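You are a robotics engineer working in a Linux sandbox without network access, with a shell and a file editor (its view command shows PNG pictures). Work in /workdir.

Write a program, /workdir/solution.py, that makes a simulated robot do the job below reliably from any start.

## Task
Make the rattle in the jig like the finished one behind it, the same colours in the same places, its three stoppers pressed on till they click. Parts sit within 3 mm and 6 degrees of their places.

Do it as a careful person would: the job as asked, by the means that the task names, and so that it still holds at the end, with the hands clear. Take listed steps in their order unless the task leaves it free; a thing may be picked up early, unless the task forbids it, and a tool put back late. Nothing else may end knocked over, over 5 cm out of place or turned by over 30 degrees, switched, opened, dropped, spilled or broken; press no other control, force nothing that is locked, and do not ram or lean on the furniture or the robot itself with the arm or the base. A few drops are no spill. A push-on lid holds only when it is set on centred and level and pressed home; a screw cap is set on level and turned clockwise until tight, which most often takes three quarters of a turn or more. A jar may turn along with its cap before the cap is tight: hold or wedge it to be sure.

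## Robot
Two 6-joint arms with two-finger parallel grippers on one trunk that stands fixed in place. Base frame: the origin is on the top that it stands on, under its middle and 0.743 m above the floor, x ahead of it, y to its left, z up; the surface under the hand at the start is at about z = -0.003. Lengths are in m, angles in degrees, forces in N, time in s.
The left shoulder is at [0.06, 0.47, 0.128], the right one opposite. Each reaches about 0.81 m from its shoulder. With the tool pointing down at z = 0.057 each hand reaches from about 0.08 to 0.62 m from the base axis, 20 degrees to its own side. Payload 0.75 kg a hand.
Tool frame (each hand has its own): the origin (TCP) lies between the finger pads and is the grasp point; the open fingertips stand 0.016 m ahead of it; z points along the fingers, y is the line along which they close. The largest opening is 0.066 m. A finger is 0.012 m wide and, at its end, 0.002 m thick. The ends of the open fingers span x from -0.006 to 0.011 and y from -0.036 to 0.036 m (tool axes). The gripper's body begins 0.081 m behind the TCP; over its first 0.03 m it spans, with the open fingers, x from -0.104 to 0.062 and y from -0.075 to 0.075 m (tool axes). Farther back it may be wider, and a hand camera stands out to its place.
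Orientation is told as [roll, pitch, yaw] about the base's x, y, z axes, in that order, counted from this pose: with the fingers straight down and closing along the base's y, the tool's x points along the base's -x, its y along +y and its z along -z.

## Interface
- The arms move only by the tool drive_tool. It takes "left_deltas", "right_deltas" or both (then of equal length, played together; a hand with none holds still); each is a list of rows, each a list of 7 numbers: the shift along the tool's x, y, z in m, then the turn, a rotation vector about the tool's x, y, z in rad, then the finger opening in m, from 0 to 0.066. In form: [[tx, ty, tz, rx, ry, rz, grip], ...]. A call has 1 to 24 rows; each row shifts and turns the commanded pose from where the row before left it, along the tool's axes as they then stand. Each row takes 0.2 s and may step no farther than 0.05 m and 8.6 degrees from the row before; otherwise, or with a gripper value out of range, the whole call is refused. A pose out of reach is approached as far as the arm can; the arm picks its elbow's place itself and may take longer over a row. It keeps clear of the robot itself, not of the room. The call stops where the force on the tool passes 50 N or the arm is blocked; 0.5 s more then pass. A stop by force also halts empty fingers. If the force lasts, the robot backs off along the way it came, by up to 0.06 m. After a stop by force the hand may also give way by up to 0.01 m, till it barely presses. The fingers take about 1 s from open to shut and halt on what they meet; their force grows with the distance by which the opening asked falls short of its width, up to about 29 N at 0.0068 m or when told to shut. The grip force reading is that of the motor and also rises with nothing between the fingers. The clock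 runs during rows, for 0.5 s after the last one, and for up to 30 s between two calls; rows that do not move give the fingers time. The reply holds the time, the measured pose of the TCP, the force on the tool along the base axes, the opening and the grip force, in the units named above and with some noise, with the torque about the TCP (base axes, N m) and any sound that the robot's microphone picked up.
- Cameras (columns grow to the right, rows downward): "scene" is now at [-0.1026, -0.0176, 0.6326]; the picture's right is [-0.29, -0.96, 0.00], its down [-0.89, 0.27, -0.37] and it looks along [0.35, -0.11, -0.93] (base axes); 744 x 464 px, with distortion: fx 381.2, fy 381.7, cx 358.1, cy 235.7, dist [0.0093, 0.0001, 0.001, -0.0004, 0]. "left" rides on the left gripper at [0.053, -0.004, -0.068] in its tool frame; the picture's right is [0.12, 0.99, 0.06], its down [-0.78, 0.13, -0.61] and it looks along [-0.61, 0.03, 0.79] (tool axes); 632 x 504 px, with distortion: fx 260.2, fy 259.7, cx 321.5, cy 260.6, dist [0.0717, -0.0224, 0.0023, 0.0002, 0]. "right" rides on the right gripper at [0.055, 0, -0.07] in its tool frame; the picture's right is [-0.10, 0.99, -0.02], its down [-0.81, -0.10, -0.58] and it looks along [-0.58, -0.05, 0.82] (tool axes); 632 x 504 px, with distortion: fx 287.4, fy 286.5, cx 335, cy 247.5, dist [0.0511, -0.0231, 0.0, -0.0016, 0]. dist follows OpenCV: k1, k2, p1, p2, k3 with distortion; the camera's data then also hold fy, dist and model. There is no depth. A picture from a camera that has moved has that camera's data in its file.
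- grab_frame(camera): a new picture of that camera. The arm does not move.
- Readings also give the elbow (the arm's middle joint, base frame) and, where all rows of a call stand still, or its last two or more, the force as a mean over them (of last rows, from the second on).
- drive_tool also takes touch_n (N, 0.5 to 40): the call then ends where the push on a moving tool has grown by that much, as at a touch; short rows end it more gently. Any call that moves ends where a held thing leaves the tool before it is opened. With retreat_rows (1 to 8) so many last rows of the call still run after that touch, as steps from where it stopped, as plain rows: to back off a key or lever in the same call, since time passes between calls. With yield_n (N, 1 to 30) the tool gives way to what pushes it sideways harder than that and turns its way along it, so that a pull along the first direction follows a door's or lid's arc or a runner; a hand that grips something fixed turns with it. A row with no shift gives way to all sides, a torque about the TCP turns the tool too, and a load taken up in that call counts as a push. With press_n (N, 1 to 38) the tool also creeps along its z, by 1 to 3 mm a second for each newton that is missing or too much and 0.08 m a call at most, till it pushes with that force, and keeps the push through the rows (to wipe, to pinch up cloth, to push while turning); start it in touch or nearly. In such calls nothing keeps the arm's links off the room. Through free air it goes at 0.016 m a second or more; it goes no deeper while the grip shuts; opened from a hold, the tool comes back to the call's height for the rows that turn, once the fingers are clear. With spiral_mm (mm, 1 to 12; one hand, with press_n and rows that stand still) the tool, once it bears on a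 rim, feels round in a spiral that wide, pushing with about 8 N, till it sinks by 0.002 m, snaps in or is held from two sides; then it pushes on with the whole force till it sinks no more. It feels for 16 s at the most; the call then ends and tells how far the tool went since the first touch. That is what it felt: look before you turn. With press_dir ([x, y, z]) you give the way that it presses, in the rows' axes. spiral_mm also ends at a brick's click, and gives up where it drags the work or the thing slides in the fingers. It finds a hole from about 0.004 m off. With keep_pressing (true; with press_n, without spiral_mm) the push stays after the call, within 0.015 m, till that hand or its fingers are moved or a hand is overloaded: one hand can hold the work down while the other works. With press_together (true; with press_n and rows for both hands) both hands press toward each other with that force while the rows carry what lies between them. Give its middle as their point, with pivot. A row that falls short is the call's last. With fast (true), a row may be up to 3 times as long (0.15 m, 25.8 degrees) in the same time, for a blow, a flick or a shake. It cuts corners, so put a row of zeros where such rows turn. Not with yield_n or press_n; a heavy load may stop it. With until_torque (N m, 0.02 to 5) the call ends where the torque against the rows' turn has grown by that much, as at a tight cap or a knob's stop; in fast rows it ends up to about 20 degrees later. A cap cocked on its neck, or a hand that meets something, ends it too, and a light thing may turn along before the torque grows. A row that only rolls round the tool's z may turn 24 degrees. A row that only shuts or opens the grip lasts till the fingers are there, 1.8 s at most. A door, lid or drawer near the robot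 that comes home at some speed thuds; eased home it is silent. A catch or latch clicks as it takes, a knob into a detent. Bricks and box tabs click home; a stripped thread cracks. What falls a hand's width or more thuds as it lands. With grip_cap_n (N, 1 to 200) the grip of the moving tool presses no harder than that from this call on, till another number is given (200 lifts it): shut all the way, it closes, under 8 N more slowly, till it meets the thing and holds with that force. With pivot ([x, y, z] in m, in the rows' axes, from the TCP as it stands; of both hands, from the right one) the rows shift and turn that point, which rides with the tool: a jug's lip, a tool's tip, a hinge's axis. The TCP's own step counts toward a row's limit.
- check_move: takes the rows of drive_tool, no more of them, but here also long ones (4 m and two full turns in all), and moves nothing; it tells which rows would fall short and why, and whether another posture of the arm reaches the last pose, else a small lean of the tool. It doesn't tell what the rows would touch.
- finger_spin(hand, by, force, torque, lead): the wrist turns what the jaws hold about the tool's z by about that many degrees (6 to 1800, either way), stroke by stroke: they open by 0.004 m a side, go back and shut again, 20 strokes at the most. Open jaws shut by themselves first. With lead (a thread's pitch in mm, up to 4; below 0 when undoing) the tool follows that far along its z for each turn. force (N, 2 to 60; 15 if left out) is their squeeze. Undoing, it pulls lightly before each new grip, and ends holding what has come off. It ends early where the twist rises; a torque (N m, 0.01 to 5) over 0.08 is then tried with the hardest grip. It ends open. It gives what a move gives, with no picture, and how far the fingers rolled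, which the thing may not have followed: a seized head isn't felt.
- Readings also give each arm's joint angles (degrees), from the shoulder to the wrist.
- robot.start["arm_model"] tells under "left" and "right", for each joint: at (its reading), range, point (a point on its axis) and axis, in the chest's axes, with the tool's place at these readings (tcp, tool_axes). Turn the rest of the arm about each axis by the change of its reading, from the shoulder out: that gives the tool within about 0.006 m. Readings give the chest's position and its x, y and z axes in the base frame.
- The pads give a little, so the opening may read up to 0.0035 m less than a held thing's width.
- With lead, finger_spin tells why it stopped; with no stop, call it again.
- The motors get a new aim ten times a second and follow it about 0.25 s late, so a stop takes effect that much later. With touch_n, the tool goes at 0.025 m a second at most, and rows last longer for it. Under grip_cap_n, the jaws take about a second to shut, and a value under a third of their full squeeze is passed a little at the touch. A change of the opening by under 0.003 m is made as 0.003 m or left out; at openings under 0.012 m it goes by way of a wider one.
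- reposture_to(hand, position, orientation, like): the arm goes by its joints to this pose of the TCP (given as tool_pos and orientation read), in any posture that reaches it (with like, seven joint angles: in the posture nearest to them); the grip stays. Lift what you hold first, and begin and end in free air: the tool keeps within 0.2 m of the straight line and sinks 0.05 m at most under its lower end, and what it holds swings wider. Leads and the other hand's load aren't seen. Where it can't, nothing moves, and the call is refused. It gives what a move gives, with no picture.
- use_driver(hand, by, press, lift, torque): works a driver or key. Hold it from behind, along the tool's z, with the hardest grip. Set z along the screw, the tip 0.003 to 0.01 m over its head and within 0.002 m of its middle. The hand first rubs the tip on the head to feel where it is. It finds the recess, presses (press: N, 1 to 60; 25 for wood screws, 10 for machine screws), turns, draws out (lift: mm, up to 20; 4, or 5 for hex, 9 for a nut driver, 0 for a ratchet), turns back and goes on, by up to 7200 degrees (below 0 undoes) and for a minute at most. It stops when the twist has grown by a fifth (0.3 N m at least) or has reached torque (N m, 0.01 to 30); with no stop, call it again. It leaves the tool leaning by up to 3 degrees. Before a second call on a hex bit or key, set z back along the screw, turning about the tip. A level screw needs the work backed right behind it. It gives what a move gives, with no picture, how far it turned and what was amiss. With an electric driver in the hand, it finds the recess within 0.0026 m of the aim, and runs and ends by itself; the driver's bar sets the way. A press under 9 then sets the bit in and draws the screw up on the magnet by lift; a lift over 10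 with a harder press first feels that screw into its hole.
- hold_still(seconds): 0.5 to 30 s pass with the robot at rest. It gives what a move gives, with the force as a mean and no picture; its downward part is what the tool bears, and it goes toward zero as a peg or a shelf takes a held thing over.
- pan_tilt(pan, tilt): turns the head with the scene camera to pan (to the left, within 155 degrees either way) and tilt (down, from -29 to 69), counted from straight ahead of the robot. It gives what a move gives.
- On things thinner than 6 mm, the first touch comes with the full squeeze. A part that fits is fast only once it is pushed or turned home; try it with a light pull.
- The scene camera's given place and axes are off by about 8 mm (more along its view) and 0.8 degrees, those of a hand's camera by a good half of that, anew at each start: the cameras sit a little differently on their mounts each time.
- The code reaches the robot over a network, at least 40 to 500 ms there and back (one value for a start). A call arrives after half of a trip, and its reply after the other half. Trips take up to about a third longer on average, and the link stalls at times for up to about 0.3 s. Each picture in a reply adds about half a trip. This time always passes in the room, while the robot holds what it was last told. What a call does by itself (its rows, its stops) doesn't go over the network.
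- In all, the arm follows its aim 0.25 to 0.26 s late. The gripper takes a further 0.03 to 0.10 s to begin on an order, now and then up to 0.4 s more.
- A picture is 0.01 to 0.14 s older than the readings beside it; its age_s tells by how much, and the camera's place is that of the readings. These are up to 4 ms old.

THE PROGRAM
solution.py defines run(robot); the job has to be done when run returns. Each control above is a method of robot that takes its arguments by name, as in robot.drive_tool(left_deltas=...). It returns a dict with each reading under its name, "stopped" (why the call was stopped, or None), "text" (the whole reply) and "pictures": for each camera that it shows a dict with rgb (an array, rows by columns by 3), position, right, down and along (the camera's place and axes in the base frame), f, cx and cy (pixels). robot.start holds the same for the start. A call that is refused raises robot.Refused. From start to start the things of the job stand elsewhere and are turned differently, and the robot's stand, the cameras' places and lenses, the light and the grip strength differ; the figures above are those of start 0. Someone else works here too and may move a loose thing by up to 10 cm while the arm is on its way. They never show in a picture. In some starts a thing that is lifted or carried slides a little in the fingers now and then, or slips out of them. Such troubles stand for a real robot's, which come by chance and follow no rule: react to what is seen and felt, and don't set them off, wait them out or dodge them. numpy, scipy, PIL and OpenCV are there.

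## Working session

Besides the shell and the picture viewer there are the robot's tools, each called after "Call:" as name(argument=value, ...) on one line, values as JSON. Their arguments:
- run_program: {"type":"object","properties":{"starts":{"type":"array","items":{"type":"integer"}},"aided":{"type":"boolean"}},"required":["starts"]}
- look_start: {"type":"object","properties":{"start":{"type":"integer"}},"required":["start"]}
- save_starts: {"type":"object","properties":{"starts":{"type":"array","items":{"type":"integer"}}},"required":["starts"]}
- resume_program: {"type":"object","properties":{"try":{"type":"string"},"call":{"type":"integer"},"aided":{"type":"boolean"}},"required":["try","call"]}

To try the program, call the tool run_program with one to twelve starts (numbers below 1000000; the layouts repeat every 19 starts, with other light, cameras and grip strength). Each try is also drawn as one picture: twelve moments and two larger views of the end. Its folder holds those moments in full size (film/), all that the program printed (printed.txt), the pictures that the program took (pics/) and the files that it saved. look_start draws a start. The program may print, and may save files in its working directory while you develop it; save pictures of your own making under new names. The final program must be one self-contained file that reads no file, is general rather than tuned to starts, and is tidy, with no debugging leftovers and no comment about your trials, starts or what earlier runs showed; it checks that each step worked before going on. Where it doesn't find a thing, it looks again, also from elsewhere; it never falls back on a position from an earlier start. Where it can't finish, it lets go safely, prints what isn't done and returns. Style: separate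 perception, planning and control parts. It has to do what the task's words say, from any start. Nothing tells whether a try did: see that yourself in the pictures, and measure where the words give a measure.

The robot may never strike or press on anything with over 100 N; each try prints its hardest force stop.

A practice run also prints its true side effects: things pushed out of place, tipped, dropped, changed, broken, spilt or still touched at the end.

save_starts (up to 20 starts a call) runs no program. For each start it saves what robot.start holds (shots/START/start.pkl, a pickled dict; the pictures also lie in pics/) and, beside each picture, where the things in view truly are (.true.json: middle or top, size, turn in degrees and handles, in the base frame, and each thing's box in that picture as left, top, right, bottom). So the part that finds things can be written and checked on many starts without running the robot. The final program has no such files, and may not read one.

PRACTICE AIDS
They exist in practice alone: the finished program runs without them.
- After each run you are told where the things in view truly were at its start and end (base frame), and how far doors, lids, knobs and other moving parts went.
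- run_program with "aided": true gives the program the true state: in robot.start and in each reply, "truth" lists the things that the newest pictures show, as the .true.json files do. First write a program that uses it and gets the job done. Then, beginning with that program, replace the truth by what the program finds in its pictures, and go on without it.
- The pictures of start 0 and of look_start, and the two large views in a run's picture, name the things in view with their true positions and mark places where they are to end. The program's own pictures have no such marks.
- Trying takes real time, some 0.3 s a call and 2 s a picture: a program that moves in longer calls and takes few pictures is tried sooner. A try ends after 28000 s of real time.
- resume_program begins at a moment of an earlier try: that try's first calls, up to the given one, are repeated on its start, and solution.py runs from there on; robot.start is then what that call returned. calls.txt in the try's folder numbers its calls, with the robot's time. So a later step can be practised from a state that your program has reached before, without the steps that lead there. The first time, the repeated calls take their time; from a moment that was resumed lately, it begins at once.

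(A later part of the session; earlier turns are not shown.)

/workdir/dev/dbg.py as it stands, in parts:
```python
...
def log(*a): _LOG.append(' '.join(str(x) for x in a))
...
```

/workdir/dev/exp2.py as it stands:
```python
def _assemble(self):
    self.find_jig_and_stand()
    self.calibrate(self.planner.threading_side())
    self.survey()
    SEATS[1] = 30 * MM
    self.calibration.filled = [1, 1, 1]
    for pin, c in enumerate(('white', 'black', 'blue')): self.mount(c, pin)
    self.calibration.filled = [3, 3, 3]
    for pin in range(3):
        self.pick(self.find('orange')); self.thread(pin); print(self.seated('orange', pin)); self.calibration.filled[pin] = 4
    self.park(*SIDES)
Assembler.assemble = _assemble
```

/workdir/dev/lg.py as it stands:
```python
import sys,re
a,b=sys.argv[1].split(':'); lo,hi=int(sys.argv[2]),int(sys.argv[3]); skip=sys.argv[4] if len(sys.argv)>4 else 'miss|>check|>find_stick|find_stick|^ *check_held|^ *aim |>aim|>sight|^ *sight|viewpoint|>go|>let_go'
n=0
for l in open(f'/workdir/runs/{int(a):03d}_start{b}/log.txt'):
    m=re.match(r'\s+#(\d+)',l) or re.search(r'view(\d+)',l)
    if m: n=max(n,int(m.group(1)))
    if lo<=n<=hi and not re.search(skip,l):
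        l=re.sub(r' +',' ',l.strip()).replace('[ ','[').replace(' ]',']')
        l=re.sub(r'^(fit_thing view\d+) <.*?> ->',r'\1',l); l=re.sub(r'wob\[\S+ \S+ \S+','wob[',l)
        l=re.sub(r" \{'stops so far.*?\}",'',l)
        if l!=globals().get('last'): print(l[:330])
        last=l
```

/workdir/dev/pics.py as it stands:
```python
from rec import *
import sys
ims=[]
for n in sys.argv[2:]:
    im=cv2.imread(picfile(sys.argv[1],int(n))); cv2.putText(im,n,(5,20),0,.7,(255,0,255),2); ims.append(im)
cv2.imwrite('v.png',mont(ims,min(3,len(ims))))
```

```bash
cd /workdir/dev; python3 pics.py 49:99 378 445 538; python3 -c "
import cv2; im=cv2.imread('v.png')[:380]; cv2.imwrite('v.png',cv2.resize(im,None,fx=.7,fy=.7,interpolation=cv2.INTER_AREA))"; python3 lg.py 49:99 368 376 'fit_thing' | cut -c1-150;  python3 lg.py 49:99 436 443 'fit_thing' | cut -c1-150
```

```text
#368 t570 l n22 [260.3 477.2 239.4] [4.8, 0.7, -3.2] F [3.9, -1.5, -6.0] w41.4>41.1/0.0
miss [-0.5 -1.9 2.8] dq*10 [-5.6 -7.8 -0.1 0.3 -2.8 -3.7] lag [1. -2.2 -1. -1. 1. -1.]
go -> [262.6 470. 239.5]y0t[0. 0.] 0.0s
find -> <yellow [259.9 56.3 15.5] ax[0.1 -0.3 57.3] q4.00> 0.0s
>pick <yellow [259.9 56.3 15.5] ax[0.1 -0.3 57.3] q4.00>
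>approach <yellow [259.9 56.3 15.5] ax[0.1 -0.3 57.3] q4.00>
>go [[260.7 59.1 47.]y-269t[0. 0.]] 0.04501
#369 t576 r n22 [279.7 36.4 34.7] [3.6, 4.2, 94.9] F [5.1, 10.6, 22.6] w45.0>45.1/0.8
miss [21.5 -13.1 -12.5] dq*10 [-18. 21.4 -16.1 -20.6 20.9 -21.] lag [1. 4.2 1. -1. -1. -1.]
go -> [260.7 59.1 47.]y-269t[0. 0.] 0.0s
approach -> <grasp [260.7 59.1 25.]y-269t[0. 0.] w45 c5.1> 0.8s
>sight <yellow [259.9 56.3 15.5] ax[0.1 -0.3 57.3] q4.00> 0.008
learn_from_jig view370 -> [261.6 -6.2 -8.8]y-89t[-0. -0.1] 146/158 wob[ 0.2 -0.2 -0.1 0.4 0.5 0.3] tab-8.6 s0.954 0.1s
sight -> <yellow [258.6 57.9 15.6] ax[-0.8 1.1 57.3] q0.98> 0.2s
#371 t578 r n1 [258.9 51.2 34.6] [4.2, 1.5, 93.7] F [6.0, 10.7, 0.7] w45.0>44.8/0.0
miss [0.3 0.1 -5.8] dq*10 [0. 7.4 -3. -0.7 -0.4 6.] lag [1. -4.3 1. 1. -1. 1.]
#372 t579 r n1 [258.4 50.7 34.6] [4.2, 1.7, 93.9] F [3.2, 7.0, -3.5] w45.0>44.8/0.0
miss [-0.2 -0.4 -5.8] dq*10 [0.6 7.5 -3.1 -1.6 1.5 4.8] lag [1. -4.3 1. 1. 1. -1.]
#373 t580 r n1 [257.7 51. 34.4] [4.4, 1.6, 94.4] F [4.9, 10.0, -3.9] w45.0>44.8/0.2
miss [-0.9 -0.1 -6.] dq*10 [0.7 7.9 -3.4 0.3 1.7 -0.3] lag [-1. -4.3 1. 1. -1. -1.]
#374 t581 r n1 [259.1 52.1 42.6] [4.0, 0.7, 94.4] F [3.2, 6.6, -5.8] w45.0>44.8/0.0
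miss [0.5 1. 2.3] dq*10 [-0.3 -1.4 -1.8 0.7 -0.4 -1.6] lag [-1. -4.3 1. -1. -1. 1.]
#375 t582 r n1 [259.1 52.4 44.2] [4.0, 0.6, 94.4] F [3.7, 9.2, -4.1] w45.0>44.8/0.1
miss [0.5 1.3 1.6] dq*10 [-0. -0.7 -1.8 0.2 -1.6 0.] lag [-1. -4.3 1. 0.7 1. 1.]
#376 t583 r n1 [258.9 51.5 42.5] [4.0, 0.7, 94.4] F [-1.6, -4.5, -0.6] w45.0>44.8/0.1
miss [0.3 0.4 2.2] dq*10 [-0.4 -3.4 2.2 0.7 -2.4 -1.7] lag [1. 1.9 1. -1. -1. 1.]
#436 t685 r n22 [280.6 35.5 34.6] [3.4, 4.2, 94.9] F [4.5, 8.6, 23.2] w43.7>44.8/0.7
miss [22.8 -13.6 -12.8] dq*10 [-18.6 20.4 -13.6 -22.8 18.6 -21.3] lag [1. 4.2 1. -1. -1. -1.]
go -> [260.4 58.8 47.3]y-269t[0. 0.] 0.0s
approach -> <grasp [260.4 58.8 25.3]y-269t[0. 0.] w44 c5.1> 0.8s
>sight <red [260.6 56.1 15.8] ax[0.1 -0.1 57.3] q4.00> 0.008
learn_from_jig view437 -> [261.1 -6.3 -8.6]y-89t[0. -0.1] 145/154 wob[ 0.3 -0.3 -0.3 0.7 0.1 0.3] tab-8.2 s0.953 0.1s
sight -> <red [258.8 56.5 15.8] ax[-0.8 1.1 57.3] q0.98> 0.2s
#438 t687 r n1 [260.9 48.8 34.2] [4.3, 1.5, 93.9] F [5.6, 13.5, 0.5] w43.7>44.4/0.1
miss [2.7 -0.9 -6.2] dq*10 [-2.7 8.3 -3.7 -0.4 0.2 1.3] lag [1. -4.2 1. 1. -1. 1.]
#439 t688 r n1 [255.4 50.8 34.5] [4.4, 1.5, 94.1] F [1.8, 3.4, -4.5] w43.7>44.4/0.1
miss [-2.9 1.1 -6.] dq*10 [2.9 8.1 -3.9 0.7 0.8 4.8] lag [1. -4.2 1. 1. -1. -1.]
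#440 t689 r n1 [258.5 50.8 40.4] [4.0, 0.9, 94.1] F [0.8, 2.5, -6.0] w43.7>44.4/0.1
miss [0.2 1.1 0.1] dq*10 [0.3 1.4 -2.9 -0.4 -0.5 2.2] lag [-1. -4.2 1. -1. -1. -1.]
#441 t690 r n1 [258.6 50.7 41.1] [4.1, 0.9, 94.1] F [3.6, 9.5, -4.7] w43.7>44.4/0.1
miss [0.3 1. 0.7] dq*10 [-0.4 0.1 -1.4 1.4 -1.4 -0.5] lag [-1. -4.2 1. -1. 1. -0.4]
#442 t691 r n1 [258.7 50.9 43.9] [3.9, 0.7, 94.1] F [8.5, 23.9, -0.7] w43.7>44.4/0.0
miss [0.4 1.2 2.9] dq*10 [0.3 -3.3 0.8 -0.7 -3.2 0.3] lag [-1. -4.2 1. -1. 1. -0.2]
#443 t692 r n1 [258.8 49.5 42.5] [3.9, 1.1, 94.4] F [4.2, 11.7, 3.6] w43.7>44.4/0.0
miss [0.6 -0.2 2.2] dq*10 [0.2 -1.2 -2. -2.3 2.7 -0.5] lag [-1. 1.2 1. 1. -1. -1.]
```

View /workdir/dev/v.png

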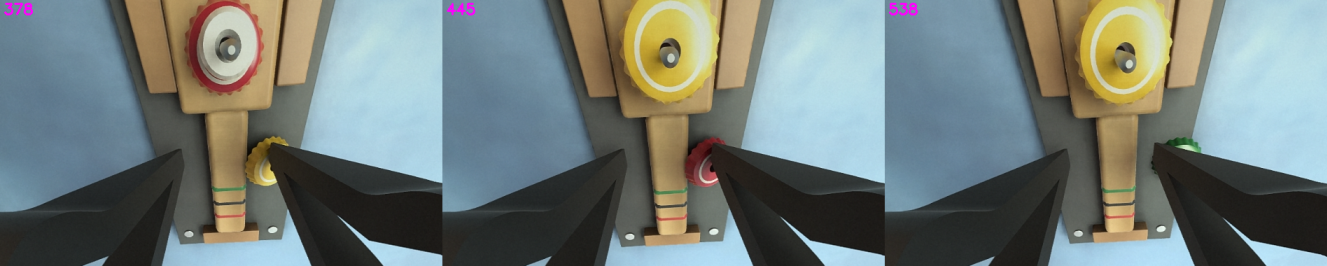

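```bash
cd /workdir/dev; grep -A1 -E "#3[2-4][0-9] t[0-9]+ r " ../runs/049_start99/log.txt | tail -6 | cut -c1-150; cat > t100.py <<'E'
import glob,re,numpy as np,collections
M=[]
for f in sorted(glob.glob('/workdir/runs/04[379]_*/log.txt')+glob.glob('/workdir/runs/039_*/log.txt')):
    L=open(f).read().split('\n')
    for a,b in zip(L,L[1:]):
        q=re.search(r'#(\d+) t\d+ (\w) n(\d+) \[(.*?)\]',a); m=re.search(r'miss \[(.*?)\]',b)
        if q and m and int(q.group(3))>5:
            d=np.array(m.group(1).split(),float); M.append((np.linalg.norm(d),f.split('/')[3],q.group(1),q.group(2),q.group(3),q.group(4),d))
print(len(M),np.percentile([m[0] for m in M],[50,90,99,99.7]))
for m in sorted(M,key=lambda m:-m[0])[:30]: print(*m[1:])
E
python3 t100.py
```

```text
    #345 t524 r n3 [ 260.6 -119.1   61.1] [-2.6, 1.9, 3.3] F [-2.6, -4.5, 1.0] w28.4>27.8/0.1 {'grip_cap_n': 200}  
    #346 t526 r n4 [ 258.7 -116.    86.4] [-2.4, 2.2, 3.8] F [0.0, -1.3, -7.7] w28.4>27.8/0.1   
      miss [-1.7  2.9  0.3] dq*10 [ 2.8  2.8 -4.8  2.6  2.1 -1. ] lag [ 1.  -3.4 -1.   1.   1.  -1. ]
--
    #348 t531 r n21 [ 252.9 -452.1  250.6] [5.3, -0.9, 4.8] F [1.4, 1.9, -7.9] w28.4>27.8/0.0   
      miss [-0.1 11.4 11.2] dq*10 [ 10.7 -19.6  -7.7  21.9  -5.2   0.7] lag [-1.  -2.2 -1.   1.   1.  -1. ]
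3922 [ 3.14642654  7.41363591 14.2444382  16.45249489]
049_start99 230 r 18 277.7   4.8  51.4 [ 11.2  -2.3 -42.7]
039_start4 447 l 14 149.4 -35.8  35.8 [ 0.3 15.  26.9]
049_start99 527 r 22 281.5  33.5  34.8 [ 23.4 -15.  -12.6]
049_start99 436 r 22 280.6  35.5  34.6 [ 22.8 -13.6 -12.8]
049_start99 369 r 22 279.7  36.4  34.7 [ 21.5 -13.1 -12.5]
043_start81 115 l 13 387.3 -46.9  32.8 [  0.8   1.6 -20.7]
049_start99 412 r 22  251.5 -451.3  253.2 [-1.4 12.2 14.4]
049_start99 490 r 21  250.6 -448.5  250.5 [-2.2 14.9 11.3]
039_start219 115 l 20 344.3 -22.7  39.4 [ -0.6   1.7 -18.4]
047_start87 633 r 23 256.9  56.7  64.1 [ -2.4  -7.8 -16.2]
049_start99 383 r 7 278.   72.1 101.3 [ 0.4  4.9 17.2]
043_start83 189 r 22 281.4  54.3  48.1 [ 12.1  -5.6 -10.1]
047_start98 111 r 22 274.7 -13.5  34.6 [  1.6  -1.7 -16.2]
039_start238 131 l 21 345.6 -22.3  41.8 [  1.2   2.5 -16.1]
043_start83 66 r 23 269.9  55.1  42.8 [  0.3  -2.5 -16.1]
039_start229 732 r 23 229.3 -37.2  62.2 [ -2.7  -0.9 -16. ]
039_start229 716 r 24 246.9 -28.9  61.2 [  3.1   0.2 -15.9]
039_start233 396 r 19 387.2 -44.4  38.6 [ -3.2  -3.  -15.5]
049_start99 450 r 7 280.1  71.3  99.7 [ 1.9  4.4 15.3]
049_start99 348 r 21  252.9 -452.1  250.6 [-0.1 11.4 11.2]
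049_start143 67 l 21 340.7 -22.7  42.8 [ -4.6   1.3 -15.2]
049_start140 114 r 22 274.1  51.4  44.2 [  4.   -6.8 -13.7]
039_start229 417 r 24 196.9   9.6  62.6 [ -2.2   0.4 -15.6]
047_start93 505 r 13  516.7 -360.7   83.2 [ 1.3 13.9  7.3]
049_start99 448 r 7 221.7  68.3  93.3 [-1.6  6.9 13.9]
049_start143 169 l 21 342.6 -21.9  42.7 [ -1.6   2.9 -15.2]
049_start99 543 r 7 297.7  39.   93.9 [ 3.9  3.7 14.5]
039_start233 461 r 19 380.3 -34.8  43.4 [-10.2   4.7 -10.6]
039_start203 190 r 23 263.7  78.9  35.3 [  1.5  -3.9 -14.8]
049_start99 312 r 12  348.7 -232.    85.6 [-4.9  0.5 14.4]
```

```bash
cd /workdir/dev; python3 lg.py 49:99 227 233 'fit_thing|held' | cut -c1-150; python3 lg.py 43:81 113 116 'fit_thing|held' | cut -c1-150; python3 lg.py 47:98 111 113 'fit_thing|held|learn' | cut -c1-150; grep -h -m1 grab_frame ../runs/001*/calls.txt ../runs/002*/calls.txt | head -2; grep -n "grab_frame" exp1.py exp2.py | head; grep -l "dict_keys\|keys" ../runs/00[1-6]*/printed.txt
```

```text
#227 t378 r n3 [190.2 -367. 10.8] [1.9, 3.0, 31.2] F [5.0, 1.2, 2.8] w9.4>15.9/19.0 {'grip_cap_n': 20}
#228 t380 r n4 [187.5 -363.9 43.] [2.6, 3.3, 31.1] F [1.0, -0.3, -9.9] w9.4>15.9/19.6
miss [-2.1 2. 2.2] dq*10 [5.1 -3.1 -2.9 4.9 8.3 7.4] lag [-1. -2. -1. 1. 1. -1.]
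>thread 0
>go
#230 t384 r n18 [277.7 4.8 51.4] [-16.0, 5.5, 5.7] F [-3.9, -10.2, 0.2] w9.4>15.9/19.4
miss [11.2 -2.3 -42.7] dq*10 [-14.1 58.8 -26.2 5.1 2.1 -31.2] lag [1. 4. -1. -0.6 1. 1.]
go -> [269.2 16.5 93.7]y1t[2.6 -12.] 0.1s
>aim 0
>find_stick view231
learn_from_jig view231 None -> [261.6 -5.9 -7.6]y-89t[0. 0.1] 246/253 wob[ 0.2 0.2 0.1 -0.3 0.3 0.] tab-7.8 s0.953 0.1s
find_stick -> [261.6 -5.9 -7.6]y-89t[0. 0.1] 0.1s
aim-pose [-16.2 5. 23.3]
aim -> [264.1 19.2 74.3]y3t[0.6 -15.] 0.2s
#232 t387 r n5 [263.1 15.5 94.6] [-15.0, 5.1, 6.4] F [-9.5, -23.8, -3.2] w9.4>15.9/19.0
miss [0.7 5.7 8.9] dq*10 [0.8 18.3 -54.6 0.8 24.7 -2.9] lag [1. 1.3 -1. 1. 1. 1.]
#233 t388 r n1 [264. 15.9 94.2] [-14.4, 4.6, 6.3] F [10.4, 27.6, 1.9] w9.4>15.9/18.9
miss [1.8 6.1 16.7] dq*10 [0.5 8.6 -51.5 -0.8 23.6 -2.8] lag [-1. -4. 1. -0.2 -1. 1.]
#113 t204 l n4 [331.9 236.7 58.3] [-2.6, -0.9, -36.6] F [0.3, -0.3, -9.7] w23.8>30.1/9.9
miss [1. -0.3 0.6] dq*10 [1. 2.7 -5.1 -0.6 5.4 -0.] lag [1. -3. -1. 0.8 1. -1.]
>set_down
>lay
>go
#115 t208 l n13 [387.3 -46.9 32.8] [1.3, -6.6, -90.4] F [17.5, -26.5, -1.2] w23.8>30.1/10.6
miss [0.8 1.6 -20.7] dq*10 [0.6 33.6 -27.7 2.7 14.6 -1.8] lag [-1. 0.7 1. -1. -1. 1.]
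go -> [388.9 -41. 50.4]y-88t[3.5 -5.7] 0.0s
#116 t209 l n1 [385.6 -48.1 48.4] [2.6, -8.8, -90.7] F [18.9, -27.9, 0.2] w23.8>29.7/9.9
miss [-0.9 0.3 6.7] dq*10 [-0.9 -12.1 11. 1. -3.9 -0.1] lag [-1. -4.5 1. -1. -1. 1.]
#111 t223 r n22 [274.7 -13.5 34.6] [-2.5, 4.5, 101.0] F [1.1, 2.7, 4.2] w45.2>45.2/0.0
miss [1.6 -1.7 -16.2] dq*10 [-1.9 18.5 -0.2 -1.6 -4.8 -0.1] lag [1. 3.9 1. -1. -1. -1.]
go -> [267.3 -7.9 52.4]y-264t[0. 0.] 0.0s
approach -> <grasp [267.3 -7.9 30.4]y-264t[0. 0.] w45 c5.0> 1.0s
>sight <green [268.2 -10.5 20.9] ax[0.1 -0.1 57.3] q4.00> 0.008
sight -> <green [268.3 -8. 19.6] ax[0.1 0.9 57.3] q0.96> 0.2s
#113 t225 r n1 [272.6 -9.6 39.9] [-2.9, 3.3, 101.2] F [0.3, -0.3, -6.2] w45.2>45.2/0.1
miss [-0.2 -0.5 -2.6] dq*10 [-0.8 1.7 2.2 2. -2.6 -1.7] lag [1. -3.9 -1. 1. -1. 1.]
../runs/003_start0/printed.txtgrep: ../runs/001*/calls.txt: No such file or directory
grep: ../runs/002*/calls.txt: No such file or directory
```

```bash
cd /workdir && wc -l src/* && cat src/50_control*
```

```text
  142 src/10_geometry.py
  113 src/20_things.py
  184 src/30_views.py
  247 src/32_jig.py
  209 src/34_parts.py
  164 src/36_bench.py
  243 src/40_planning.py
  156 src/50_control.py
  448 src/60_job.py
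 1906 total
# ======================================================================================
# Control
# ======================================================================================


class Mishap(Exception):
    """A step did not work out; it may be tried again."""


class NoWay(Mishap):
    """The arm cannot get to a place."""


def read_pose(reply, side):
    rotation = Rotation.from_euler("xyz", reply[f"{side}_orientation"], degrees=True).as_matrix()
    return frame(rotation @ FINGERS_DOWN, reply[f"{side}_tool_pos"])


class Arm:
    """Moves one hand to true poses, allowing for the joints' offsets and their friction."""

    PLAY = np.radians([0.12, 0.27, 0.32, 0.1, 0.14, 0.1])  # how far a moving joint trails its command
    PLAY_BY_REACH = np.radians([0, 1.55, 0, 0, 0, 0])
    STIFFNESS = np.array([100, 290, 250, 80, 50, 10])  # N m per radian
    HIGH_ENOUGH = 0.22

    def __init__(self, robot, side, calibration):
        self.robot, self.side, self.calibration = robot, side, calibration
        self.kinematics = calibration.kinematics[side]
        self.reply = robot.start
        self.command = read_pose(self.reply, side)
        self.width = min(self.opening, MAX_OPENING)
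        self.lag = np.zeros(6)
        self.closed = self.clicked = False

    @property
    def opening(self):
        return self.reply[f"{self.side}_opening"]

    @property
    def gripping(self):
        return self.opening > self.width + 2 * MM

    @property
    def push(self):
        return self.reply[f"{self.side}_ft_force"][2]

    @property
    def joints(self):
        return self.kinematics.inverse(read_pose(self.reply, self.side))

    @property
    def pose(self):
        return self.kinematics.forward(self.joints + self.calibration.offsets(self.side))

    def anchor(self):
        """Make the present pose the commanded one, so that it is known where the rows count from."""
        position, orientation, joints = (self.reply[f"{self.side}_{name}"]
                                         for name in ("tool_pos", "orientation", "joint angles"))
        with contextlib.suppress(self.robot.Refused):
            reply = self.robot.reposture_to(hand=self.side, position=position, orientation=orientation, like=joints)
            self.command, self.lag, self.reply = read_pose(self.reply, self.side), np.zeros(6), reply

    def drive(self, commands, **options):
        """Send commanded poses as rows, cut into steps that the robot accepts."""
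        poses = [self.command]
        for command in commands:
            step = invert(poses[-1]) @ command
            count = int(max(length(step[:3, 3]) / 0.048, length(turn_vector(step[:3, :3])) / (8.4 * DEG))) + 1
            poses += [blend(poses[-1], command, (k + 1) / count) for k in range(count)]
        steps = [invert(before) @ after for before, after in zip(poses, poses[1:])]
        rows = [np.r_[step[:3, 3], turn_vector(step[:3, :3]), self.width].tolist() for step in steps]
        self.command = poses[-1]
        for first in range(0, len(rows), 24):
            self.reply = self.robot.drive_tool(**{f"{self.side}_deltas": rows[first:first + 24]}, **options)
            self.clicked |= any(sound in str(self.reply.get("heard")) for sound in ("snap", "click"))
            trouble = self.reply["stopped"] or next((key for key in self.reply if "out of reach" in key), None)
            if trouble:
                self.command, self.lag = read_pose(self.reply, self.side), np.zeros(6)
                raise (Mishap if self.reply["stopped"] else NoWay)(trouble)

    def follow(self, path):
        """Pass through true poses; each joint's command leads it by its play."""
        joints = self.joints
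        bias = np.clip(wrap(self.kinematics.inverse(self.command) - joints - self.lag), -4 * DEG, 4 * DEG)
        commands = []
        for pose in path:
            target = self.kinematics.inverse(pose) - self.calibration.offsets(self.side)
            play = self.PLAY + self.PLAY_BY_REACH * length((pose[:3, 3] - self.kinematics.shoulder)[:2])
            self.lag = np.clip(self.lag + 8 * (target - joints), -play, play)
            commands.append(self.kinematics.forward(self.kinematics.confined(target + bias + self.lag)))
            joints = target
        self.drive(commands)

    def glide(self, goal, step=8 * MM):
        """Go straight to a pose in steps of the given length."""
        start = self.pose
        count = int(length((goal - start)[:3, 3]) / step) + 1
        self.follow([blend(start, goal, (k + 1) / count) for k in range(count)])

    def settle(self, goal, sideways=0.8 * MM, upward=1.0 * MM):
        """Correct the pose till the fingertips are where the goal has them; the wrist does the last bit."""
        for _ in range(8):
            pose = self.pose
            miss = apply(goal, PAD) - apply(pose, PAD)
            if miss[2] < 0 and self.push > 15:
                break
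            if abs(miss[2]) > upward or length(miss[:2]) > max(3 * MM, sideways):
                self.follow([goal])
            elif length(miss[:2]) > sideways:
                wrist = apply(pose, -self.kinematics.links[2] * UP)
                lever = apply(pose, PAD) - wrist
                self.follow([frame(turn_between(lever, lever + miss * [1, 1, 0]), wrist) @ shifted(pose, -wrist)])
            else:
                break

    def set_width(self, width, squeeze=200):
        """Move the fingers and wait till they are there or have met something."""
        self.closed = width <= self.width if self.closed else width < self.width
        self.width = float(np.clip(width, 0, MAX_OPENING))
        for _ in range(6):
            before = self.opening
            self.drive([self.command] * 3, grip_cap_n=squeeze)
            if min(abs(self.opening - before), abs(self.opening - self.width)) < 1 * MM:
                break

    def raised(self, height, way=UP):
        return shifted(self.pose, way * np.clip(self.HIGH_ENOUGH - self.pose[2, 3], 0, height))

    def rise(self, height=0.03):
        self.glide(self.raised(height))

    @contextlib.contextmanager
    def pressing(self, hardest):
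        """Push straight down, ever harder, till there is a click or the push is so hard; ease off afterwards.

        Each joint is wound up by the torque that the push asks of it, so that the fingertips do not drag.
        """
        start, joints = self.kinematics.inverse(self.command), self.kinematics.inverse(self.pose)
        levers = np.array([(apply(self.pose, TIP) - apply(self.kinematics.forward(joints + step), TIP))[2] / 1e-5
                           for step in 1e-5 * np.eye(6)])
        for force in np.arange(4, 64, 4):
            if self.clicked or self.push > hardest:
                break
            self.drive([self.kinematics.forward(start + force * levers / self.STIFFNESS)])
        try:
            yield
        finally:
            self.drive([blend(self.command, self.kinematics.forward(start), share) for share in (0.25, 0.5, 0.75, 1)])

    def look(self):
        """A new view of the hand's camera, with the fingers hidden."""
        view = View(self.side, self.robot.grab_frame(camera=self.side)["pictures"][self.side])
        view.opening = self.opening
        self.calibration.place(view)
        return view.without(finger_bodies(view))
```

```bash
cd /workdir && cat src/40_planning*
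```

```text
# ======================================================================================
# Planning
# ======================================================================================

TIP = (TIP_FRONT + TIP_BACK) / 2
PAD = TIP - 4.5 * MM * UP  # where the middle of a held part lies in the tool's frame
FINGER_POINTS = np.array([[x, y, 16 - up] for up in (0, 3, 6, 9, 13, 18, 24, 32, 42)
                          for x in np.linspace(-3 - 0.16 * up, 8 + 0.27 * up, 4) for y in (0, 2 + 0.27 * up)]) * MM
PALM_POINTS = np.vstack([[[x, y, -81] for x in np.linspace(-104, 62, 7) for y in np.linspace(-75, 75, 7)],
                         corners(np.array([[35, -30, -130], [80, 30, -66]])),
                         circle(60, -150, 8), circle(60, -220, 8)]) * MM
DRAG = 0.025  # half the stroke that turns a bottle top over
HEAD_POSES = ((0.0, 60.0), (-30.0, 66.0), (30.0, 66.0), (0.0, 50.0))  # pan and tilt in degrees
SWERVES = np.radians(sorted(np.arange(-180, 180, 7.5), key=abs))
PITCHES = np.radians([0, -8, 8, -15, 15, -22, 22, -28, 28, -34, 34, -40, 40, 45])


def hand_pose(point, yaw, pitch=0.0, own=PAD):
    """The tool facing along yaw, its fingers swung forward by pitch, with its own point at a point."""
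    rotation = turn(z=yaw) @ turn(y=-pitch) @ FINGERS_DOWN
    return frame(rotation, point - rotation @ own)


def backed_off(pose, rise):
    """The tool drawn back along its fingers till it is so much higher."""
    return shifted(pose, pose[:3, 2] * rise / pose[2, 2])


def facing(pose):
    return heading(pose[:, 1]) - 90 * DEG


def level_distances(points, obstacles):
    """The distance of each point from each obstacle as seen from above; negative inside."""
    x, y, yaw, half_x, half_y, rounding, _ = obstacles.T
    offset = (points[:, :1] - x + 1j * (points[:, 1:2] - y)) * np.exp(-1j * yaw)
    along, across = abs(offset.real) - half_x, abs(offset.imag) - half_y
    return np.hypot(np.maximum(along, 0), np.maximum(across, 0)) + np.minimum(np.maximum(along, across), 0) - rounding


@dataclass
class Grasp:
    pose: np.ndarray
    opening: float
    cost: float
    pinch: bool  # the fingertips cannot get under the rim of a bottle top
    rough: bool  # it only serves to get the part out of a tight place


class Planner:
    """Chooses poses and paths that the arms can reach and that keep clear of the things."""

    def __init__(self, bench):
        self.bench, self.calibration = bench, bench.calibration

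    def shoulder(self, side):
        return self.calibration.kinematics[side].shoulder

    def bearing(self, side, point):
        return heading(point - self.shoulder(side))

    def outward(self, side, point, angle):
        """The rotation that swings the fingers away from the shoulder."""
        return turn(*angle * np.cross(turn(z=self.bearing(side, point))[:, 0], UP))

    def reaches(self, side, pose, rise=0.0):
        kinematics, offsets = self.calibration.kinematics[side], self.calibration.offsets(side)
        wrist = apply(pose, -kinematics.links[2] * UP)
        return (length((wrist - kinematics.shoulder)[:2]) > 0.13
                and abs(wrap(facing(pose) - self.bearing(side, wrist))) < 155 * DEG
                and all(kinematics.slack(kinematics.inverse(shifted(pose, UP * up)) - offsets) > 0
                        for up in {0.0, rise}))

    def gaps(self, pose, opening, obstacles):
        """The room around each point of the hand, less a margin that grows away from the fingertips."""
        finger = np.vstack([FINGER_POINTS, KNUCKLE]) + [0, opening / 2, 0]
        own = np.vstack([finger, finger * [1, -1, 1], PALM_POINTS])
        points = apply(pose, own)
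        room = np.maximum(level_distances(points, obstacles), points[:, 2:] - obstacles[:, 6]).min(1)
        return np.minimum(room, points[:, 2] - self.calibration.table) - 0.08 * (TIP_Z - own[:, 2])

    def free(self, side, pose):
        return self.reaches(side, pose, 0.02) and self.gaps(pose, MAX_OPENING, self.bench.obstacles()).min() > 15 * MM

    def swing(self, side, start, goal, tuck):
        """A path around the shoulder, drawn in by tuck half way."""
        shoulder = self.shoulder(side) * [1, 1, 0]
        ends, leans = [], []
        for pose in (start, goal):
            radius, bearing = length((pose[:3, 3] - shoulder)[:2]), self.bearing(side, pose[:3, 3])
            ends.append([radius, pose[2, 3], bearing, bearing + wrap(facing(pose) - bearing)])
            leans.append(frame(turn(z=-facing(pose)) @ pose[:3, :3]))
        steps = abs(np.subtract(*ends)) / [0.035, 0.035, 4 * DEG, 7.5 * DEG]
        path = []
        for share in np.linspace(0, 1, int(steps.max() + tuck / 0.03) + 3):
            radius, height, bearing, yaw = np.average(ends, 0, [1 - share, share])
            point = shoulder + turn(z=bearing) @ [radius - tuck * np.sin(np.pi * share), 0, height]
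            path.append(frame(turn(z=yaw) @ blend(*leans, share)[:3, :3], point))
        return path

    def hop(self, side, start, goal, opening):
        """The lowest clear path that rises, swings across, pauses and comes down on the goal, or None."""
        obstacles = self.bench.obstacles()

        def clear(pose):
            return self.reaches(side, pose) and all(
                self.gaps(shifted(pose, -20 * MM * UP), width, obstacles).min() > 0
                and self.gaps(pose, width, obstacles)[:len(FINGER_POINTS)].min() > 20 * MM for width in (0.0, opening))

        for height, tuck in itertools.product(self.calibration.table + np.arange(0.06, 0.27, 0.015), (0, 0.06, 0.14)):
            first, last = (shifted(pose, UP * max(height - pose[2, 3], 0)) for pose in (start, goal))
            path = self.swing(side, first, last, tuck)
            if all(clear(pose) for pose in path[:0:-1]):
                return path + [last, last, goal]
        return None

    def drawn_in(self, side, bearing, radius=0.2):
        return hand_pose(self.shoulder(side) + turn(z=bearing) @ [radius, 0, 0.1], bearing)

    def route(self, side, start, goal, opening):
        """A clear path, if need be by way of poses near the shoulder, or None."""
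        hubs = [self.drawn_in(side, self.bearing(side, pose[:3, 3])) for pose in (start, goal)]
        for stops in ([], hubs[:1], hubs[1:], hubs):
            legs = [self.hop(side, *ends, opening) for ends in zip([start, *stops], [*stops, goal])]
            if all(legs):
                return sum(legs, [])
        return None

    def parkings(self, side):
        inward = -np.sign(self.shoulder(side)[1])
        poses = (self.drawn_in(side, inward * bearing) for bearing in np.radians([0, 15, -15, 30, -30, 45, 60, 75, 90]))
        return (pose for pose in poses if self.free(side, pose))

    def viewpoints(self, side, point, yaw, height, behind, aside):
        """Poses with the camera so high over a point, and so far behind and beside it, facing about along yaw."""
        camera = self.calibration.brackets[side][:3, 3]
        choices = itertools.product(np.arange(-180, 180, 15) * DEG, np.arange(-16, 50, 8) * DEG, (0, 0.03, 0.07))
        for swerve, lean, rise in sorted(choices, key=lambda c: abs(c[0]) + 3 * abs(c[1]) + 20 * c[2]):
            leaning = self.outward(side, point, lean) @ turn(z=yaw + swerve)
            sight, rotation = leaning @ [behind, aside, -height - rise], leaning @ FINGERS_DOWN
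            pose = frame(rotation, point + sight * (height + rise) / min(sight[2], -0.01) - rotation @ camera)
            if self.free(side, pose):
                yield pose

    def threading_side(self):
        middle = apply(self.calibration.jig(), [PIN_X[1], 0, 0])
        return min(SIDES, key=lambda side: length(middle - self.shoulder(side)))

    def on_rest(self, point):
        return (abs(apply(invert(self.bench.rest), point) - 3 * MM * UP) < [0.02, 0.012, 0.008]).all()

    def side_for(self, point, now=None):
        """The arm that takes a part at a point: the threading one if it reaches it."""
        side = self.threading_side()
        reach = {name: length((point - self.shoulder(name))[:2]) - 0.02 * (name == now) for name in SIDES}
        near = reach[side] < (0.58 if now in (None, side) else 0.55)
        return side if near or self.on_rest(point) else min(reach, key=reach.get)

    def grip_point(self, part):
        """A part's middle; on the handle the fingers must close about the handle's middle."""
        if not self.on_rest(part.centre):
            return part.centre
        return apply(self.bench.rest, apply(invert(self.bench.rest), part.centre) * [1, 0, 1])

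    def grasps(self, side, part, yaw_now, rough):
        """The ways to take a part, the best first: across its axis and top toward the palm, unless rough."""
        point, obstacles, grasps = self.grip_point(part), self.bench.obstacles(part), []
        distances, foot = level_distances(part.centre[None], obstacles)[0], part.points[:, 2].min()
        under = (distances < 0) & (obstacles[:, 6] < foot + 8 * MM)
        bearing, sunk = self.bearing(side, point), max(foot, self.calibration.table, *obstacles[under, 6]) - foot
        depths = [(part.half - 3.5 * MM, False)]
        if part.shape is CAP and part.axis[2] > 0:
            depths = [(6.5 * MM, False), (part.half, True)]
        if rough:  # what seems to overlap the part must in truth be a little farther off
            obstacles[:, 5] -= np.clip(part.radius - distances, 0, 8 * MM) * (obstacles[:, 6] > part.centre[2])
            depths = depths if part.shape is CAP else [(3 * MM, False), (-1 * MM, False)]
        ahead = heading(part.axis) if abs(part.axis[2]) < 0.98 else heading(self.bench.rest[:, 0])
        for yaw, pitch, (depth, pinch) in itertools.product(ahead + SWERVES, PITCHES, depths):
            pose = hand_pose(point, yaw, pitch, TIP - depth * UP)
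            _, across, along = part.axis @ pose[:3, :3]
            if (abs(across) > 0.1 and not rough) or not self.reaches(side, pose, 0.06):
                continue
            tilt = np.arccos(np.clip(abs(along) if part.shape is BEAD else -along, -1, 1))
            askew = np.sin(2 * np.arcsin(min(abs(across), 1)))
            awkward = 6 * askew - depth / MM if rough else 8 * tilt + tilt ** 4
            tested = shifted(pose, UP * (0 if depth > 6 * MM else 3 * MM + sunk))
            shut = self.gaps(tested, 2 * part.radius, obstacles)
            for slack in (14 * MM, 8 * MM):
                gaps = np.minimum(shut, self.gaps(tested, 2 * part.radius + slack, obstacles))
                cost = (np.exp(-gaps / (2.5 * MM)).sum() / 3 - 60 * slack + awkward + 100 * pinch
                        + 0.1 * abs(wrap(yaw - bearing)) + 0.3 * abs(wrap(yaw - yaw_now)))
                opening = 2 * (part.radius + length(point - part.centre)) + slack
                grasps += [Grasp(pose, opening, cost, pinch, rough)] * int(gaps.min() > 0)
        return sorted(grasps, key=lambda grasp: grasp.cost)

    def carries(self, side, held, point, yaw, lean, room=0.0):
        """Tool poses that hold a part with its foot at a point, facing about along yaw.

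        The part is as upright as the hand's reach and the things around allow, and leans by no more
        than is given; one that is held by its ends stays as it is. The hand keeps so much room on all sides.
        """
        righting = turn_vector(turn_between(FINGERS_DOWN @ held.axis, UP)) * (abs(held.axis[1]) < 0.5)
        obstacles = self.bench.obstacles() + [0, 0, 0, 0, 0, room, 0]
        for angle, swerve in sorted(itertools.product(np.linspace(0, lean, int(lean / (3.5 * DEG)) + 2), SWERVES),
                                    key=lambda choice: 15 * choice[0] + 3 * choice[0] ** 4 + abs(choice[1])):
            eased = turn(*unit(righting) * max(length(righting) - angle, 0))
            for rotation in (turn(z=yaw + swerve) @ eased,
                             self.outward(side, point, min(angle, 30 * DEG)) @ turn(z=yaw + swerve) @ turn(*righting)):
                pose = frame(rotation @ FINGERS_DOWN, point) @ frame(origin=-held.centre)
                pose = shifted(pose, UP * max(point[2] - apply(pose, held.points)[:, 2].min(),
                                              self.calibration.table - apply(pose, BLADE)[:, 2].min()))
                if self.reaches(side, pose, 0.025) and all(
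                        self.gaps(shifted(pose, UP * 2 * MM), 2 * held.radius + slack, obstacles).min() > 0
                        for slack in (0, 12 * MM)):
                    yield pose
                    break

    def sweep(self, shape):
        """Places to look at all over the table, those near where such parts are kept first."""
        points = plane_grid(0.52, 0.26, 0.13, 14 * MM).reshape(-1, 3)
        return apply(self.bench.ground, points[np.argsort(length(points - [-0.3 if shape is CAP else 0.3, 0, 0]))])

    def free_spots(self, side):
        """A few bare places on the table within easy reach of this arm and of the threading one, the best first."""
        points = (plane_grid(0.3, 0.6, 0.02) + [0.25, 0, self.calibration.table]).reshape(-1, 3)
        obstacles = self.bench.obstacles()
        room = level_distances(points, obstacles)
        reach = np.max([length((points - self.shoulder(name))[:, :2]) for name in (side, self.threading_side())], 0)
        away = length(points - self.bench.ground[:3, 3])
        merit = np.minimum(room - np.clip(obstacles[:, 6], 0, 0.08), 0.07).min(1) - 0.1 * abs(reach - 0.38) - 0.1 * away
        usable = (room.min(1) > 0.03) & (reach > 0.22) & (reach < 0.55) & (away < 0.35)
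        return points[usable][np.argsort(-merit[usable])][:18:3]

    def on_table(self, side, held):
        """Tool poses that stand a part on a free spot."""
        for lean, spot in itertools.product((30 * DEG, 130 * DEG), self.free_spots(side)):
            yield from self.carries(side, held, spot, self.bearing(side, spot), lean)

    def on_edge(self, side, held):
        """Tool poses in which the edge of an upturned bottle top would reach well under a free spot."""
        for spot in self.free_spots(side):
            yaw = self.bearing(side, spot) + 90 * DEG
            yield from self.carries(side, held, spot - 11 * MM * UP, yaw, 125 * DEG, DRAG)
```

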